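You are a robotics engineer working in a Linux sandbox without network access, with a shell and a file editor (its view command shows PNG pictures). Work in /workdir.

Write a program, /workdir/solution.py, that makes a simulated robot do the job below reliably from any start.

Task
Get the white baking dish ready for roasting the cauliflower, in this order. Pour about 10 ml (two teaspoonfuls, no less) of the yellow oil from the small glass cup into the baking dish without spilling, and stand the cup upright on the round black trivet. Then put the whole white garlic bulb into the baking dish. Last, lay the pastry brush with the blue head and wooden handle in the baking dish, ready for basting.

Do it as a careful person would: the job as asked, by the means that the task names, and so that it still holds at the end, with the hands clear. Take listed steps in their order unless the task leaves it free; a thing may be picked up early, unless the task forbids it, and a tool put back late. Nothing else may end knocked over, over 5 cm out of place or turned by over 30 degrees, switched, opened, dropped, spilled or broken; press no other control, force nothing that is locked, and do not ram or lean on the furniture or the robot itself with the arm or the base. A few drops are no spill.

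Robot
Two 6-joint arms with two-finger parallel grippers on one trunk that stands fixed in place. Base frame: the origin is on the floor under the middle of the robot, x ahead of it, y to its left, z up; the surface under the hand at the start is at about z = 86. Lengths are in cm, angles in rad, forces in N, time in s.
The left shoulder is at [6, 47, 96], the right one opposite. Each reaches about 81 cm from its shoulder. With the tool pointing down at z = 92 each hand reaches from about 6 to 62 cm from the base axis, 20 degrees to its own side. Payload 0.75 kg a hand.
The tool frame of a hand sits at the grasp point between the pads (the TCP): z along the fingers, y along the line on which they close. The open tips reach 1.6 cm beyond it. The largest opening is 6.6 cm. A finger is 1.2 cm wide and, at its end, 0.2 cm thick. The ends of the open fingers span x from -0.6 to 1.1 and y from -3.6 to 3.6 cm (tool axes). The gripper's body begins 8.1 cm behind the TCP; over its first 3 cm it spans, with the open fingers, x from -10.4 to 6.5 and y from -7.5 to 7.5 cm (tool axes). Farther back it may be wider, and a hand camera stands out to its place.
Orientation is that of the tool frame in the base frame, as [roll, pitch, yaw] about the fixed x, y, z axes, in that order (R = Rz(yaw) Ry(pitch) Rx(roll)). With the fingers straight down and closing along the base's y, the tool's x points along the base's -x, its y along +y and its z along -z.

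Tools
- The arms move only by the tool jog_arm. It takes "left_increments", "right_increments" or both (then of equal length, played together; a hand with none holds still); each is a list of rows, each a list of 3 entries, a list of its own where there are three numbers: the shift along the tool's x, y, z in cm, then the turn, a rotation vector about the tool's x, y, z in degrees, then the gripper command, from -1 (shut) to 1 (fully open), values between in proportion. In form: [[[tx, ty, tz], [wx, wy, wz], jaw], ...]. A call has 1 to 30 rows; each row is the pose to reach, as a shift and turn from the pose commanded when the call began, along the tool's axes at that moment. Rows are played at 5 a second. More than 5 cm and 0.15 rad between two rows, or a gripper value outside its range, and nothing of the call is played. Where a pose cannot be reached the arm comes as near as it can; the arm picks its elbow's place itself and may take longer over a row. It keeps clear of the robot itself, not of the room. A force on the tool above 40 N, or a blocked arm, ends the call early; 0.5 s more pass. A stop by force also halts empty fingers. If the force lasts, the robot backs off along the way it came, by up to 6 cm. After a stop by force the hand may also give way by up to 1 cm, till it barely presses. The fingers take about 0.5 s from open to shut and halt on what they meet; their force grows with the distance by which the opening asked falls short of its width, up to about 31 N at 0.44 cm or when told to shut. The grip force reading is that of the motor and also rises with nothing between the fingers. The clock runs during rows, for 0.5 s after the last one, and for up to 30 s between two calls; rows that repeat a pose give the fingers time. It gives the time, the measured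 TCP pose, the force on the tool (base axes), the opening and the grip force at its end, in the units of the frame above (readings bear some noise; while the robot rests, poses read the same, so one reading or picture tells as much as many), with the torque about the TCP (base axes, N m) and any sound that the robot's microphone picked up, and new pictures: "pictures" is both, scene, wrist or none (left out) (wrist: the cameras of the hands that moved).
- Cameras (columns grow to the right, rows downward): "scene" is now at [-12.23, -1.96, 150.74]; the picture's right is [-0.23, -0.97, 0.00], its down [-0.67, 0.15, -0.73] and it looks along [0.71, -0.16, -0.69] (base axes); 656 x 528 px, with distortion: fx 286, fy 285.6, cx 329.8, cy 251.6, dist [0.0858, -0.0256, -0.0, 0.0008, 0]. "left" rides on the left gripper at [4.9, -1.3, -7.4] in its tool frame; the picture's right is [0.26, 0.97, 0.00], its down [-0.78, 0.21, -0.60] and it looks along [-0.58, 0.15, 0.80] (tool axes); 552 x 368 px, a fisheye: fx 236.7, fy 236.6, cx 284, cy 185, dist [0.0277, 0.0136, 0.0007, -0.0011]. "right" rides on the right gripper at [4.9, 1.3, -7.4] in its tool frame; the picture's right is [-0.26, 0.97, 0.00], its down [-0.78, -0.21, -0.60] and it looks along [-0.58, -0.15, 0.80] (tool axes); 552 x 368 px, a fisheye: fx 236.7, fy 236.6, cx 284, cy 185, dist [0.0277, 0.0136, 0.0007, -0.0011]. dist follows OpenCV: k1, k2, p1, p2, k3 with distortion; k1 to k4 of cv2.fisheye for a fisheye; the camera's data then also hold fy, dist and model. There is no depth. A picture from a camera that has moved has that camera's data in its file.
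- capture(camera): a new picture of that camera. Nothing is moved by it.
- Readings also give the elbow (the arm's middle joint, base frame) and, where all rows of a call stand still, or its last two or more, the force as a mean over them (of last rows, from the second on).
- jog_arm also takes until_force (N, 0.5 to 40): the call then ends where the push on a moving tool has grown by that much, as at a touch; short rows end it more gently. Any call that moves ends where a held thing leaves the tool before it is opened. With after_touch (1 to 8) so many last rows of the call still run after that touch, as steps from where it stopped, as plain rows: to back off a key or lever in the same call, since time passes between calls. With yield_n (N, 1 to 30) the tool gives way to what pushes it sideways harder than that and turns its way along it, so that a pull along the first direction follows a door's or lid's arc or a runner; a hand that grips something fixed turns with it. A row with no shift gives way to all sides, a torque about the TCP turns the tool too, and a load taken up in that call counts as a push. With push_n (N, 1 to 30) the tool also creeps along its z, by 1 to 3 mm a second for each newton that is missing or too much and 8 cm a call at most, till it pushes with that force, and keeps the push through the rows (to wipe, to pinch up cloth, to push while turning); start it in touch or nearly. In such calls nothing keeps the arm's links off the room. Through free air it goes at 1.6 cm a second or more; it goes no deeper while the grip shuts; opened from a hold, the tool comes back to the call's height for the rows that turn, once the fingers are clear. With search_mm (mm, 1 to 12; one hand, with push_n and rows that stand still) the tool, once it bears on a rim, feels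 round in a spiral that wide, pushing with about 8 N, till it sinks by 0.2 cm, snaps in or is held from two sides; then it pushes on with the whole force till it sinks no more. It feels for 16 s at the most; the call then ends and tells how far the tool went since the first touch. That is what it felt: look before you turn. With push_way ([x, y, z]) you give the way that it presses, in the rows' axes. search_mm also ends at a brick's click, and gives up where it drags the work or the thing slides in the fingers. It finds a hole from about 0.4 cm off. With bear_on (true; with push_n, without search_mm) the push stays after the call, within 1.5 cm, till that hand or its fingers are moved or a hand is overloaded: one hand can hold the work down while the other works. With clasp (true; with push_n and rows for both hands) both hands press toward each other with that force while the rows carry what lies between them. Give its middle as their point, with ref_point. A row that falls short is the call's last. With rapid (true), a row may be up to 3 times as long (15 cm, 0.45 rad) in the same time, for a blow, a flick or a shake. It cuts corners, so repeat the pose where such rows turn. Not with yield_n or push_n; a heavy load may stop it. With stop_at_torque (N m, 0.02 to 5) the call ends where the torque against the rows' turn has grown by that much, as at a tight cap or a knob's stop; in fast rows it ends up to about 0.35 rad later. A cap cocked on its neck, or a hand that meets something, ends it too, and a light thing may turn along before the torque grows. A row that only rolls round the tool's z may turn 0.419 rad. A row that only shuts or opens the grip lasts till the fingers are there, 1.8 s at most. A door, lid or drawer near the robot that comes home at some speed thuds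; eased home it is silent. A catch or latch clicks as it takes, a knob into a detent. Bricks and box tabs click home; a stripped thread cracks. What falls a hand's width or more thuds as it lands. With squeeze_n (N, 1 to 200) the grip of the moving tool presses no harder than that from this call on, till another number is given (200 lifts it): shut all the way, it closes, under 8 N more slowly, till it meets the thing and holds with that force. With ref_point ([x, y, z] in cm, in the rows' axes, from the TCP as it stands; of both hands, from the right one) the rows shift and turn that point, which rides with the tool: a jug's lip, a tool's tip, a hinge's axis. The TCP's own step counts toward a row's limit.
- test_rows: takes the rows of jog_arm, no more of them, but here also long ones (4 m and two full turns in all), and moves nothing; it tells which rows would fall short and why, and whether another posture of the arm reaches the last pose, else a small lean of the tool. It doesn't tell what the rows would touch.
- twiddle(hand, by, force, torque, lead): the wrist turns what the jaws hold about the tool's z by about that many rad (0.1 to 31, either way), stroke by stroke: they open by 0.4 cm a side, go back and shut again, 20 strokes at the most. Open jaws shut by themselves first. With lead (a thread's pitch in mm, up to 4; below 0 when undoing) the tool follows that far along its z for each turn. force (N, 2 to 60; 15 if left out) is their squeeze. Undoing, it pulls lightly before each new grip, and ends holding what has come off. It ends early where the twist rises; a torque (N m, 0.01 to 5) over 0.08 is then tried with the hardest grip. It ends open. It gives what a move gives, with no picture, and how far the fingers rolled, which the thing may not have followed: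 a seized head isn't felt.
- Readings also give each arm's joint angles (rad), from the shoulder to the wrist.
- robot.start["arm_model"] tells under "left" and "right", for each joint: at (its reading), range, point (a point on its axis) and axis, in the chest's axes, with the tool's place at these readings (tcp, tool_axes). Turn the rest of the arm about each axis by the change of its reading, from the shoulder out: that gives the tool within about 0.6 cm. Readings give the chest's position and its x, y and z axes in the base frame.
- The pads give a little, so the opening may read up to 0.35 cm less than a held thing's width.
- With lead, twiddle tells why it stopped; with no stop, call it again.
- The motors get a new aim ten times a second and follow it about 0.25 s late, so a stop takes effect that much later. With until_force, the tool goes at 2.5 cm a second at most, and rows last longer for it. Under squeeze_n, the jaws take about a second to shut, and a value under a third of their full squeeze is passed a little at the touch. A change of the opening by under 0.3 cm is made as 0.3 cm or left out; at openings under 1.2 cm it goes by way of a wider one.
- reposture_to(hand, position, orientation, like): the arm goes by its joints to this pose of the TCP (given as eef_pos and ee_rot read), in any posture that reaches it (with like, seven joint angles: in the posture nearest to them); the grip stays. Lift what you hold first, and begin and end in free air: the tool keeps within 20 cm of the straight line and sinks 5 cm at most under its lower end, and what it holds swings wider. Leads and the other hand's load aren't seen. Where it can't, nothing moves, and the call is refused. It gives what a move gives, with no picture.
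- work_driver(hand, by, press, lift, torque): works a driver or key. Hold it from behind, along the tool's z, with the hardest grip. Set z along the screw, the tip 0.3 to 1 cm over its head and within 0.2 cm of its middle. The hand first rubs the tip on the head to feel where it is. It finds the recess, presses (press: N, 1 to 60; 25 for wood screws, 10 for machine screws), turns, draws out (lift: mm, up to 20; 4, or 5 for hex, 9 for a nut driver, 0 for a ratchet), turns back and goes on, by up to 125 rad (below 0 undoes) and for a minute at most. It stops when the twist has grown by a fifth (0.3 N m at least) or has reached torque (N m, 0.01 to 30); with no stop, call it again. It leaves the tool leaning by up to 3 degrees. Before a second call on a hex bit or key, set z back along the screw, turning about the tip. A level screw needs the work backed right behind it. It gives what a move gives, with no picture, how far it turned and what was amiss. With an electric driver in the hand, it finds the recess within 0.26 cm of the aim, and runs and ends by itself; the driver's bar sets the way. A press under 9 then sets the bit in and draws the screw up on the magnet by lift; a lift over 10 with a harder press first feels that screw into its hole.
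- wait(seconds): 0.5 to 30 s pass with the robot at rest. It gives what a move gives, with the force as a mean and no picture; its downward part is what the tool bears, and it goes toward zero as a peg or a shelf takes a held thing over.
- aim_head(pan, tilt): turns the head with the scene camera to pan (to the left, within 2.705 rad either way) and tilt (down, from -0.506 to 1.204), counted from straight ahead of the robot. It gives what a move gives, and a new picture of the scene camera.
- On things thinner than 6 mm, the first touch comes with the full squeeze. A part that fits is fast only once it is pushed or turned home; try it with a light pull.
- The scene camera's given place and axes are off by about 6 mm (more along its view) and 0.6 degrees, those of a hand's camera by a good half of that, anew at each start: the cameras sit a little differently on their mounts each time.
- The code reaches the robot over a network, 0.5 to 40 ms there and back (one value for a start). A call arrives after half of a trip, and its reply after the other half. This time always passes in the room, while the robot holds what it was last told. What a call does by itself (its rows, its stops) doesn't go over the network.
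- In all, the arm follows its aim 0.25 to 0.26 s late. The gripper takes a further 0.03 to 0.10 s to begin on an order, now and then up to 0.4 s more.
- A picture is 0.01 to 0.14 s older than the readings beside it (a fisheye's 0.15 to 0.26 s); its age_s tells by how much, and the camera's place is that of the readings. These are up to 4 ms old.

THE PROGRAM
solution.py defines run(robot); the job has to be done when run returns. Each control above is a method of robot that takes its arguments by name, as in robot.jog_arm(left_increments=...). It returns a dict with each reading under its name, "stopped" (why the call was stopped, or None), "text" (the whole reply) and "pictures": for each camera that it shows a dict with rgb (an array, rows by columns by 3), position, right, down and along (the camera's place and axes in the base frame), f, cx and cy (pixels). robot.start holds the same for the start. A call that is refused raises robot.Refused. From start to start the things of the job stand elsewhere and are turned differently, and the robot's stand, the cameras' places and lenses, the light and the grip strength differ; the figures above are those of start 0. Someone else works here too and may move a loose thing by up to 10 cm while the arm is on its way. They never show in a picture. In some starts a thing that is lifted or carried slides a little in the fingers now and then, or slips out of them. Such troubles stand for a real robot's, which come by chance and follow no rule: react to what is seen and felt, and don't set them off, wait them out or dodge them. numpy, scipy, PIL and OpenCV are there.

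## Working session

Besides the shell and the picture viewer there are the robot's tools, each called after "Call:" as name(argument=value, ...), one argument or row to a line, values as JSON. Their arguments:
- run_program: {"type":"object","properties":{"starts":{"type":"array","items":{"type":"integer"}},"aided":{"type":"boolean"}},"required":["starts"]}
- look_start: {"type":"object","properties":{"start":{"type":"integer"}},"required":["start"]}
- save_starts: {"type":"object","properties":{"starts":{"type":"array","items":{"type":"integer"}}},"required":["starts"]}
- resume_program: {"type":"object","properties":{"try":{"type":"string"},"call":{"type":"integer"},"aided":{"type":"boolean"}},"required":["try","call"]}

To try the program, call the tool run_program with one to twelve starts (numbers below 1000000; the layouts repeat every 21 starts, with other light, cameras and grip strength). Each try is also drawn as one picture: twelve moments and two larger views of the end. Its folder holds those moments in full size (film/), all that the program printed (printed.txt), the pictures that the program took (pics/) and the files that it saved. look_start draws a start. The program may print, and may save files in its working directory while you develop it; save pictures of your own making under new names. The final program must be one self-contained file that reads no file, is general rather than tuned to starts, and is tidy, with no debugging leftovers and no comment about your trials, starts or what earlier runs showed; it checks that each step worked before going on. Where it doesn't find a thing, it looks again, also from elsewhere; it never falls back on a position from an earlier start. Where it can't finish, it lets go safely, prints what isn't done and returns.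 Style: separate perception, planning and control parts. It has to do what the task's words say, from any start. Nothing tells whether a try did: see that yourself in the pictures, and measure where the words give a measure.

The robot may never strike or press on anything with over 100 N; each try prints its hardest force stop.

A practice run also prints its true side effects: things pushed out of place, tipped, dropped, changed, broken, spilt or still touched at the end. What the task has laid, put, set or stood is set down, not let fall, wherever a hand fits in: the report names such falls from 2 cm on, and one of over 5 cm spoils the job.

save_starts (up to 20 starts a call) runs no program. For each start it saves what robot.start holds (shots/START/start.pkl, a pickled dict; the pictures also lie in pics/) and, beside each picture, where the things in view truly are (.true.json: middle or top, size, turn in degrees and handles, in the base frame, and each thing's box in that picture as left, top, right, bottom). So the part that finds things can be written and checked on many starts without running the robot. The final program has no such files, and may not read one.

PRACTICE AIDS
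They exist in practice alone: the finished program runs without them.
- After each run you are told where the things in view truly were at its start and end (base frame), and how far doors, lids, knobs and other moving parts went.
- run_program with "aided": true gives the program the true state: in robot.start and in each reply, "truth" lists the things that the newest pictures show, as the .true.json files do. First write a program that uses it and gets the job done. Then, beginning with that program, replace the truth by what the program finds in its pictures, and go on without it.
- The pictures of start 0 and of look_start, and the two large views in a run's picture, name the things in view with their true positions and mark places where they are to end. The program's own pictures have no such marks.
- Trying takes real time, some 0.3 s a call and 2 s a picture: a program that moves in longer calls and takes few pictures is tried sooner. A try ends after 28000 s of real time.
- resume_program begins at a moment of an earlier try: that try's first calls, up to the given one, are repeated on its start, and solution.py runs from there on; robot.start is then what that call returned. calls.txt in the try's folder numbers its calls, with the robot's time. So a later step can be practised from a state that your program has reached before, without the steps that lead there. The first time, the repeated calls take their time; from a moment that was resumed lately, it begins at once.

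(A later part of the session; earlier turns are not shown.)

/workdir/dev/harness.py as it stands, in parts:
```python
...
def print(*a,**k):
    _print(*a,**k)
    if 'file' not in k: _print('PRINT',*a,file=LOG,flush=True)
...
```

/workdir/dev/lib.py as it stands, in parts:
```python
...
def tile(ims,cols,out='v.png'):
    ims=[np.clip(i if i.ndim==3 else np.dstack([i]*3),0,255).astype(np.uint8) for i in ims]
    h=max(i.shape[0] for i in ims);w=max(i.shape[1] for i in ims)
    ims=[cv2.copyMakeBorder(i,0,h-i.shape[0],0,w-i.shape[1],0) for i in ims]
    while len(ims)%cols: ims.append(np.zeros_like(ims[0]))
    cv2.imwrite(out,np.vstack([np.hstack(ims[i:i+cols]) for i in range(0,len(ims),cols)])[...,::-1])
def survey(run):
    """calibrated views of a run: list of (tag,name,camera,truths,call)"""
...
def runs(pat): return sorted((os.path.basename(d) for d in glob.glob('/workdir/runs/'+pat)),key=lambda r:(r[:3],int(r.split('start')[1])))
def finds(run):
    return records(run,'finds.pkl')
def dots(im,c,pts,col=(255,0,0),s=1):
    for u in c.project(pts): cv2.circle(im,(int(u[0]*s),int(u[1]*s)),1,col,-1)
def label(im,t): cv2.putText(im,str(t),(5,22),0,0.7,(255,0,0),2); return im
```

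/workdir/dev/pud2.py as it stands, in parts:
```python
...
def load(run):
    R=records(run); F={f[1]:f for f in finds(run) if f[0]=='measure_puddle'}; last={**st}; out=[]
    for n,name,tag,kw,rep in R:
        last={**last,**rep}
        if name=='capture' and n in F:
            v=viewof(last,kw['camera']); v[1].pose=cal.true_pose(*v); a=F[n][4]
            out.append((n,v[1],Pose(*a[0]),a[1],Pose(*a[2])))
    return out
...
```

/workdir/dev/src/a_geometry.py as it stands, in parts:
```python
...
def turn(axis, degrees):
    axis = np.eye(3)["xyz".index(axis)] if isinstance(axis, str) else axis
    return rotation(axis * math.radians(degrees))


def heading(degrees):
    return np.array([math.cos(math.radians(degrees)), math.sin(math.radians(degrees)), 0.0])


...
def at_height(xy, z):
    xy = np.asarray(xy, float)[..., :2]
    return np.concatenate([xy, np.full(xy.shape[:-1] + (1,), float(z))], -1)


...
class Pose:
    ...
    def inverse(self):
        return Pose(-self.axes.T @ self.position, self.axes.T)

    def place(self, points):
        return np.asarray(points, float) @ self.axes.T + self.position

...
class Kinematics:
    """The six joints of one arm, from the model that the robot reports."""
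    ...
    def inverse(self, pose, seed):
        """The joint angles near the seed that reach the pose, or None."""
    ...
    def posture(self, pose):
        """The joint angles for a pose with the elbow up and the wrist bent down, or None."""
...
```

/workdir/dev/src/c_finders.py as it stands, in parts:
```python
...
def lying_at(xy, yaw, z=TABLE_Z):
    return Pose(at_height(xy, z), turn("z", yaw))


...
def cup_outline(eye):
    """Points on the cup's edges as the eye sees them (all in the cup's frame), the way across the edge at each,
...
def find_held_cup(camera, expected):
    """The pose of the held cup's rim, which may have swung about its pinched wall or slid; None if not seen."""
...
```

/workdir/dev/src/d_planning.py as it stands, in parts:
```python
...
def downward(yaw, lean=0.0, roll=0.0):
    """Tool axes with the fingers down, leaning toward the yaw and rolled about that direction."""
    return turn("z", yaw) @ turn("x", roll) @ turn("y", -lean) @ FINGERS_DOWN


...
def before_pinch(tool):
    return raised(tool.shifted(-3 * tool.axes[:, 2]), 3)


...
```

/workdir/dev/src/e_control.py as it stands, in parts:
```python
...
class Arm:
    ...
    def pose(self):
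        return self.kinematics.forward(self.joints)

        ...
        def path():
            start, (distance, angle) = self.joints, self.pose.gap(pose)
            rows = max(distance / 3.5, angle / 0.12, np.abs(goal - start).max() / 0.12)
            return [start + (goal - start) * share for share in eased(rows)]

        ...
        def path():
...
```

```bash
cd /workdir/dev; cat > lay.py <<'EOF'
from lib import *
def layout(s):
    T={}
    for f in glob.glob(f'/workdir/shots/{s}/pics/*.true.json'):
        for t in json.load(open(f))['things']: T[t['name']]=t
    st=pickle.load(open(f'/workdir/shots/{s}/start.pkl','rb'))
    return T,{h:Kinematics(st,h) for h in ('right','left')}
EOF
cat > t.py <<'EOF'
from lay import *
T,K=layout(18); k=K['right']; print(k.shoulder)
for dist in (66,70,73,75,76.7,78):
  for B in (0,12,25,40):
    rim=at_height(k.shoulder+dist*heading(17),90.3); cup=lying_at(rim,17+B,90.3); row=[]
    for lean in (20,30,35,40,45,50,55,60):
        axes=downward(0,lean,-15); s=math.radians(lean); D=.6
        tool=cup@Pose([((D*math.tan(s)+1.1/math.cos(s))-(1.6*math.sin(s)+.6*math.cos(s)))/2,3.87,.1]-D*turn('x',-15)[:,2],axes)
        q=k.posture(tool); q2=k.posture(before_pinch(tool)); row.append('  -  /  -  ' if q is None else '%.2f / %.2f'%(q[2],-1 if q2 is None else q2[2]))
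    print(dist,B,' | '.join(row))
EOF
python t.py; grep -v '^#[0-9] \|^#[12]' ../runs/016_start18/log.txt | tail; tail -3 ../runs/016_start18/printed.txt;  tail -22 ../runs/016_start0/log.txt | cut -c1-170
```

```text
[  6.02 -46.99  96.01]
66 0   -  /  -   | 0.81 / 0.82 | 0.97 / 1.00 | 1.09 / 1.14 | 1.19 / 1.26 | 1.28 / 1.36 | 1.34 / 1.44 | 1.40 / 1.51
66 12 0.61 / 0.54 | 0.98 / 1.00 | 1.10 / 1.14 | 1.21 / 1.26 | 1.29 / 1.36 | 1.37 / 1.45 | 1.43 / 1.52 | 1.47 / 1.58
66 25 0.81 / 0.77 | 1.08 / 1.10 | 1.18 / 1.22 | 1.27 / 1.32 | 1.34 / 1.41 | 1.40 / 1.48 | 1.45 / 1.54 | 1.48 / 1.58
66 40 0.92 / 0.89 | 1.12 / 1.13 | 1.20 / 1.23 | 1.26 / 1.30 | 1.32 / 1.37 | 1.36 / 1.42 | 1.39 / 1.47 | 1.41 / 1.49
70 0   -  /  -   |   -  /  -   | 0.47 / 0.56 | 0.72 / 0.81 | 0.87 / 0.97 | 0.99 / 1.10 | 1.08 / 1.20 | 1.14 / 1.28
70 12   -  /  -   | 0.49 / 0.55 | 0.74 / 0.81 | 0.89 / 0.98 | 1.01 / 1.11 | 1.10 / 1.21 | 1.17 / 1.30 | 1.23 / 1.36
70 25   -  /  -   | 0.70 / 0.74 | 0.86 / 0.92 | 0.98 / 1.05 | 1.07 / 1.16 | 1.15 / 1.25 | 1.20 / 1.31 | 1.24 / 1.37
70 40   -  /  -   | 0.76 / 0.80 | 0.88 / 0.93 | 0.97 / 1.03 | 1.04 / 1.11 | 1.09 / 1.18 | 1.13 / 1.23 | 1.16 / 1.26
73 0   -  /  -   |   -  /  -   |   -  /  -   |   -  /  -   | 0.45 / 0.66 | 0.67 / 0.85 | 0.81 / 0.98 | 0.89 / 1.07
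73 12   -  /  -   |   -  /  -   |   -  /  -   | 0.50 / 0.66 | 0.71 / 0.86 | 0.84 / 0.99 | 0.94 / 1.09 | 1.00 / 1.17
73 25   -  /  -   |   -  /  -   | 0.41 / 0.57 | 0.66 / 0.78 | 0.80 / 0.93 | 0.90 / 1.03 | 0.97 / 1.12 | 1.02 / 1.17
73 40   -  /  -   |   -  /  -   | 0.47 / 0.58 | 0.64 / 0.75 | 0.75 / 0.86 | 0.83 / 0.95 | 0.88 / 1.01 | 0.92 / 1.05
75 0   -  /  -   |   -  /  -   |   -  /  -   |   -  /  -   |   -  /  -   |   -  /  -   | 0.52 / 0.79 | 0.67 / 0.90
75 12   -  /  -   |   -  /  -   |   -  /  -   |   -  /  -   |   -  /  -   | 0.59 / 0.80 | 0.73 / 0.93 | 0.82 / 1.02
75 25   -  /  -   |   -  /  -   |   -  /  -   |   -  /  -   | 0.51 / 0.72 | 0.68 / 0.86 | 0.78 / 0.96 | 0.84 / 1.03
75 40   -  /  -   |   -  /  -   |   -  /  -   |   -  /  -   | 0.42 / 0.63 | 0.57 / 0.75 | 0.65 / 0.83 | 0.70 / 0.88
76.7 0   -  /  -   |   -  /  -   |   -  /  -   |   -  /  -   |   -  /  -   |   -  /  -   |   -  /  -   |   -  /  -  
76.7 12   -  /  -   |   -  /  -   |   -  /  -   |   -  /  -   |   -  /  -   |   -  /  -   |   -  /  -   | 0.59 / 0.87
76.7 25   -  /  -   |   -  /  -   |   -  /  -   |   -  /  -   |   -  /  -   |   -  /  -   | 0.53 / 0.79 | 0.63 / 0.87
76.7 40   -  /  -   |   -  /  -   |   -  /  -   |   -  /  -   |   -  /  -   |   -  /  -   |   -  /  -   |   -  /  -  
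78 0   -  /  -   |   -  /  -   |   -  /  -   |   -  /  -   |   -  /  -   |   -  /  -   |   -  /  -   |   -  /  -  
78 12   -  /  -   |   -  /  -   |   -  /  -   |   -  /  -   |   -  /  -   |   -  /  -   |   -  /  -   |   -  /  -  
78 25   -  /  -   |   -  /  -   |   -  /  -   |   -  /  -   |   -  /  -   |   -  /  -   |   -  /  -   |   -  /  -  
78 40   -  /  -   |   -  /  -   |   -  /  -   |   -  /  -   |   -  /  -   |   -  /  -   |   -  /  -   |   -  /  -  
#30 t47.8 r [ 61.1 -32.2 100. ] err [-0.   0.2  0.3] [ 1. -0. -0.] q [ 1.2  0.4  1.1 -0.2] w 6.59 
#32 t49.9 r [ 60.8 -35.3 100. ] err [-0.  -0.1 -0.1] [-0.  0. -0.] q [ 0.8 -0.   1.5  0. ] w 6.59 
#34 t53.5 r [ 32.3 -56.6 112. ] err [ 0.1 -0.2 -0.3] [0. 0. 0.] q [ 1.6  0.   1.7 -0. ] w 6.59 
cal {'right': 851, 'left': 2120, 'scene': 785} 16 [ 0.9   0.4  -0.55 -0.47 -0.92  1.55] [ 0.44  0.29 -0.24 -2.76  1.25  3.62]
    find_dish s [39.22 -9.89 86.  ] yaw 100 tilt 0.0 q0.33 0.2s | true ([39.2, -10.1, 88.7], 99.0, 0)
    find_trivet s [ 60.25 -41.75  87.8 ] q0.00 0.0s | true ([59.8, -42.4, 86.9], -84.0, 0)
#38 t68.1 r [ 68.8 -25.9  99. ] err [-0.1  0.2 -0. ] [ 0.  0. -0.] q [0.8 0.  1.  0. ] w 3.31 
    find_cup w [ 79.53 -23.27  90.29] q0.55 0.0s | true ([79.2, -24.2, 88.2], -17.0, 0)
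  File "solution.py", line 755, in cheapest
    raise Trouble(f"{what} is out of reach")
<run_path>.Trouble: the cup is out of reach
#30 t48.0 r [ 61.1 -32.3 100. ] err [-0.4  0.4 -0. ] [0. 0. 0.] q [ 1.2  0.4  1.1 -0.2] w 6.6 
#32 t50.1 r [ 60.8 -35.4 100. ] err [-0.1 -0.2  0.1] [ 0.  0. -0.] q [0.8 0.  1.5 0. ] w 6.6 
#34 t53.6 r [ 32.3 -56.6 112. ] err [ 0.2 -0.2 -0.3] [ 0.  0. -0.] q [ 1.6  0.   1.7 -0. ] w 6.6 
cal {'right': 2203, 'left': 1688, 'scene': 505} 20 [-1.59 -0.04 -0.06  5.01  0.3   2.23] [ 0.01  0.44 -0.67 -0.73  1.58  1.66]
    find_dish s [35.09 -1.61 86.  ] yaw 6 tilt 0.0 q0.31 0.2s | true ([35.4, -1.8, 88.7], -171.0, 0)
    find_trivet s [ 34.75 -48.75  87.8 ] q0.00 0.0s | true ([35.0, -48.8, 86.9], 35.0, 0)
#38 t68.3 r [ 67.  -31.2  99. ] err [-0.1  0.2 -0.1] [0. 0. 0.] q [ 1.1 -0.   0.9  0. ] w 3.3 
    find_cup w [ 78.08 -28.98  90.19] q0.51 0.0s | true ([78.0, -29.3, 88.2], 175.0, 0)
#40 t71.1 r [ 74.3 -26.8  94. ] err [-0.2  0.7  0.2] [0. 0. 0.] q [ 1.   0.5  0.5 -0.9] w 3.3 
    find_cup w [ 77.91 -28.98  90.32] q0.70 0.0s | true ([78.0, -29.3, 88.2], 175.0, 0)
#42 t73.3 r [ 75.4 -26.1  91.3] err [-0.2  0.3  0.1] [ 0. -0.  0.] q [ 0.9  0.5  0.4 -1. ] w 3.3 
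#43 t75.4 r [ 76.3 -25.7  89.4] err [ 0.  -0.1 -0. ] [-0. -0. -0.] q [ 0.8  0.5  0.4 -0.9] w 3.3 
    take 0.72 31.0
#45 t79.6 r [ 73.7 -26.3  96.9] err [ 0.1 -0.   0.2] [ 0. -0. -0.] q [ 1.   0.5  0.5 -0.9] w 0.7 
    find_held_cup w [ 75.93 -28.89  97.92] yaw 39 tilt 4.4 q0.00 0.2s | true ([75.8, -29.5, 96.1], 180.0, 9)
    find_dish s [35.13 -1.52 86.  ] yaw 9 tilt 0.0 q0.32 0.2s | true ([35.4, -1.8, 88.7], -171.0, 0)
#49 t86.3 r [32.3 -4.6 97. ] err [-0.2 -0.1 -0. ] [-0. -0.  0.] q [ 2.   1.1  0.5 -1.8] w 0.63 
    find_held_cup w [35.77 -3.8  97.23] yaw 92 tilt 1.8 q0.00 0.2s | true ([35.7, -5.3, 96.0], -124.0, 6)
    find_dish s [35.01 -1.48 86.  ] yaw 9 tilt 0.0 q0.22 0.2s | true ([35.4, -1.8, 88.7], -171.0, 0)
#52 t90.6 r [32.6 -5.4 98.2] err [-0.2 -0.1 -0.3] [-1. -1.  0.] q [ 1.8  1.   0.9 -1.4] w 0.63 
    find_held_cup w [35.98 -5.18 96.6 ] yaw 94 tilt 22.5 q0.00 0.2s | true ([35.1, -6.0, 95.5], -123.0, 19)
    measure_puddle s None q0.00 0.0s | true None
```

```bash
cd /workdir/dev; tail -12 ../runs/016_start3/log.txt | cut -c1-170; python - <<'EOF'
from lib import *
ims=[]
for r in ('016_start0','016_start3'):
    S=survey(r); W=[s for s in S if s[1]=='right' and 'held' in s[0]]; C=[s for s in S if s[1]=='scene']
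    for s in W[:2]: ims.append(label(s[2].rgb.astype(np.uint8).copy(),f'{r} {s[4]}'))
    ims.append(label(C[-1 if r.endswith('0') else -3][2].rgb[100:468,50:602].astype(np.uint8).copy(),r))
tile(ims,3)
EOF
```

```text
    find_cup w [ 73.27 -24.02  90.34] q0.69 0.0s | true ([73.1, -24.3, 88.2], -148.0, 0)
#42 t74.2 r [ 70.3 -21.5  91.5] err [0.2 0.1 0.1] [ 0. -0.  0.] q [ 0.9  0.1  0.7 -0.6] w 3.31 
#43 t76.3 r [ 71.  -21.1  89.4] err [ 0.   0.3 -0.1] [-0. -0.  0.] q [ 0.9  0.1  0.6 -0.6] w 3.31 
    take 0.55 32.6
#45 t80.5 r [ 68.6 -22.   96.9] err [-0.1  0.2  0.3] [-0. -0.  0.] q [ 1.   0.1  0.7 -0.6] w 0.55 
    find_held_cup w None q0.00 0.2s | true ([70.5, -24.8, 96.2], -143.0, 6)
    find_dish s [37.91 -0.68 86.  ] yaw 92 tilt 0.0 q0.32 0.2s | true ([37.9, -0.7, 88.7], -86.0, 0)
#49 t87.3 r [27.1  5.3 97. ] err [ 0.1 -0.2 -0.2] [-1. -1. -0.] q [ 1.6 -0.2  0.5 -0.1] w 0.55 
    find_held_cup w None q0.00 0.2s | true ([30.4, 4.0, 95.6], -106.0, 7)
    find_dish s None q-0.20 0.2s | true ([37.9, -0.7, 88.7], -86.0, 0)
    find_dish s None q-0.19 0.2s | true ([37.9, -0.7, 88.7], -86.0, 0)
    find_dish s None q-0.19 0.2s | true ([37.9, -0.7, 88.7], -86.0, 0)
```

View /workdir/dev/v.png

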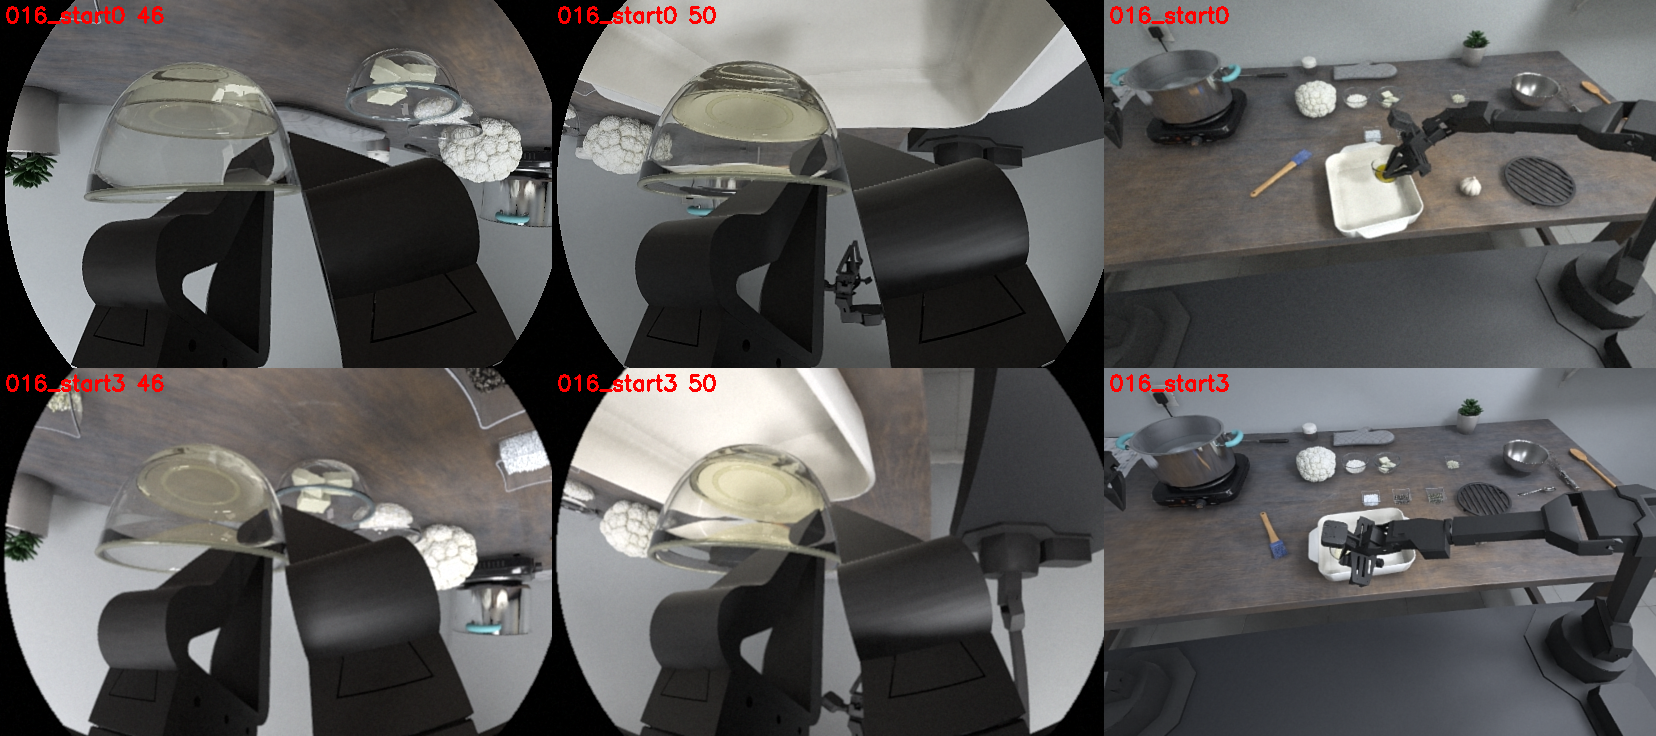

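```bash
cd /workdir/dev; cat > held2.py <<'EOF'
from lib import *
def cases(pats):
    for pat in pats:
        for r in runs(pat):
            if not os.path.exists(f'/workdir/runs/{r}/cal.npy'): continue
            S={s[4]:s for s in survey(r)}
            for f in finds(r):
                if f[0]=='find_held_cup' and f[1] in S: yield r,f[1],S[f[1]][2],Pose(*f[4][0]),S[f[1]][3].get('glass oil cup')
if __name__=='__main__':
    ims=[]
    for r,n,c,exp,t in cases(sys.argv[1:]):
        got=find_held_cup(c,exp); im=cv2.resize(np.clip(c.rgb*1.2,0,255).astype(np.uint8),None,fx=2,fy=2,interpolation=cv2.INTER_CUBIC)
        for p,col in ((exp,(255,0,0)),(got,(0,0,255))):
            if p is not None: dots(im,c,p.place(cup_outline(p.inverse().place(c.pose.position))[0]),col,2)
        ims.append(label(im[80:480,120:720].copy(),f'{r} {n}'))
        print(r,n,t['tilt'],'exp',exp.place([0,0,-2.1])-t['centre'],'got',got and (got.place([0,0,-2.1])-t['centre'],round(math.degrees(math.acos(got.axes[2,2])),1)))
    tile(ims[:12],3)
EOF
python held2.py '016_start0' '016_start3'
```

```text
016_start0 46 9 exp [-0.45  0.14 -0.39] got (array([ 0.28,  0.67, -0.27]), 4.4)
016_start0 50 6 exp [-0.23  0.71 -0.29] got (array([ 0.  ,  1.52, -0.87]), 1.8)
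016_start0 53 19 exp [-0.21  1.42 -0.81] got (array([ 0.1 ,  0.65, -0.84]), 22.5)
016_start3 46 6 exp [ 0.07 -0.16 -0.22] got None
016_start3 50 7 exp [ 0.32 -0.27 -0.  ] got None
```

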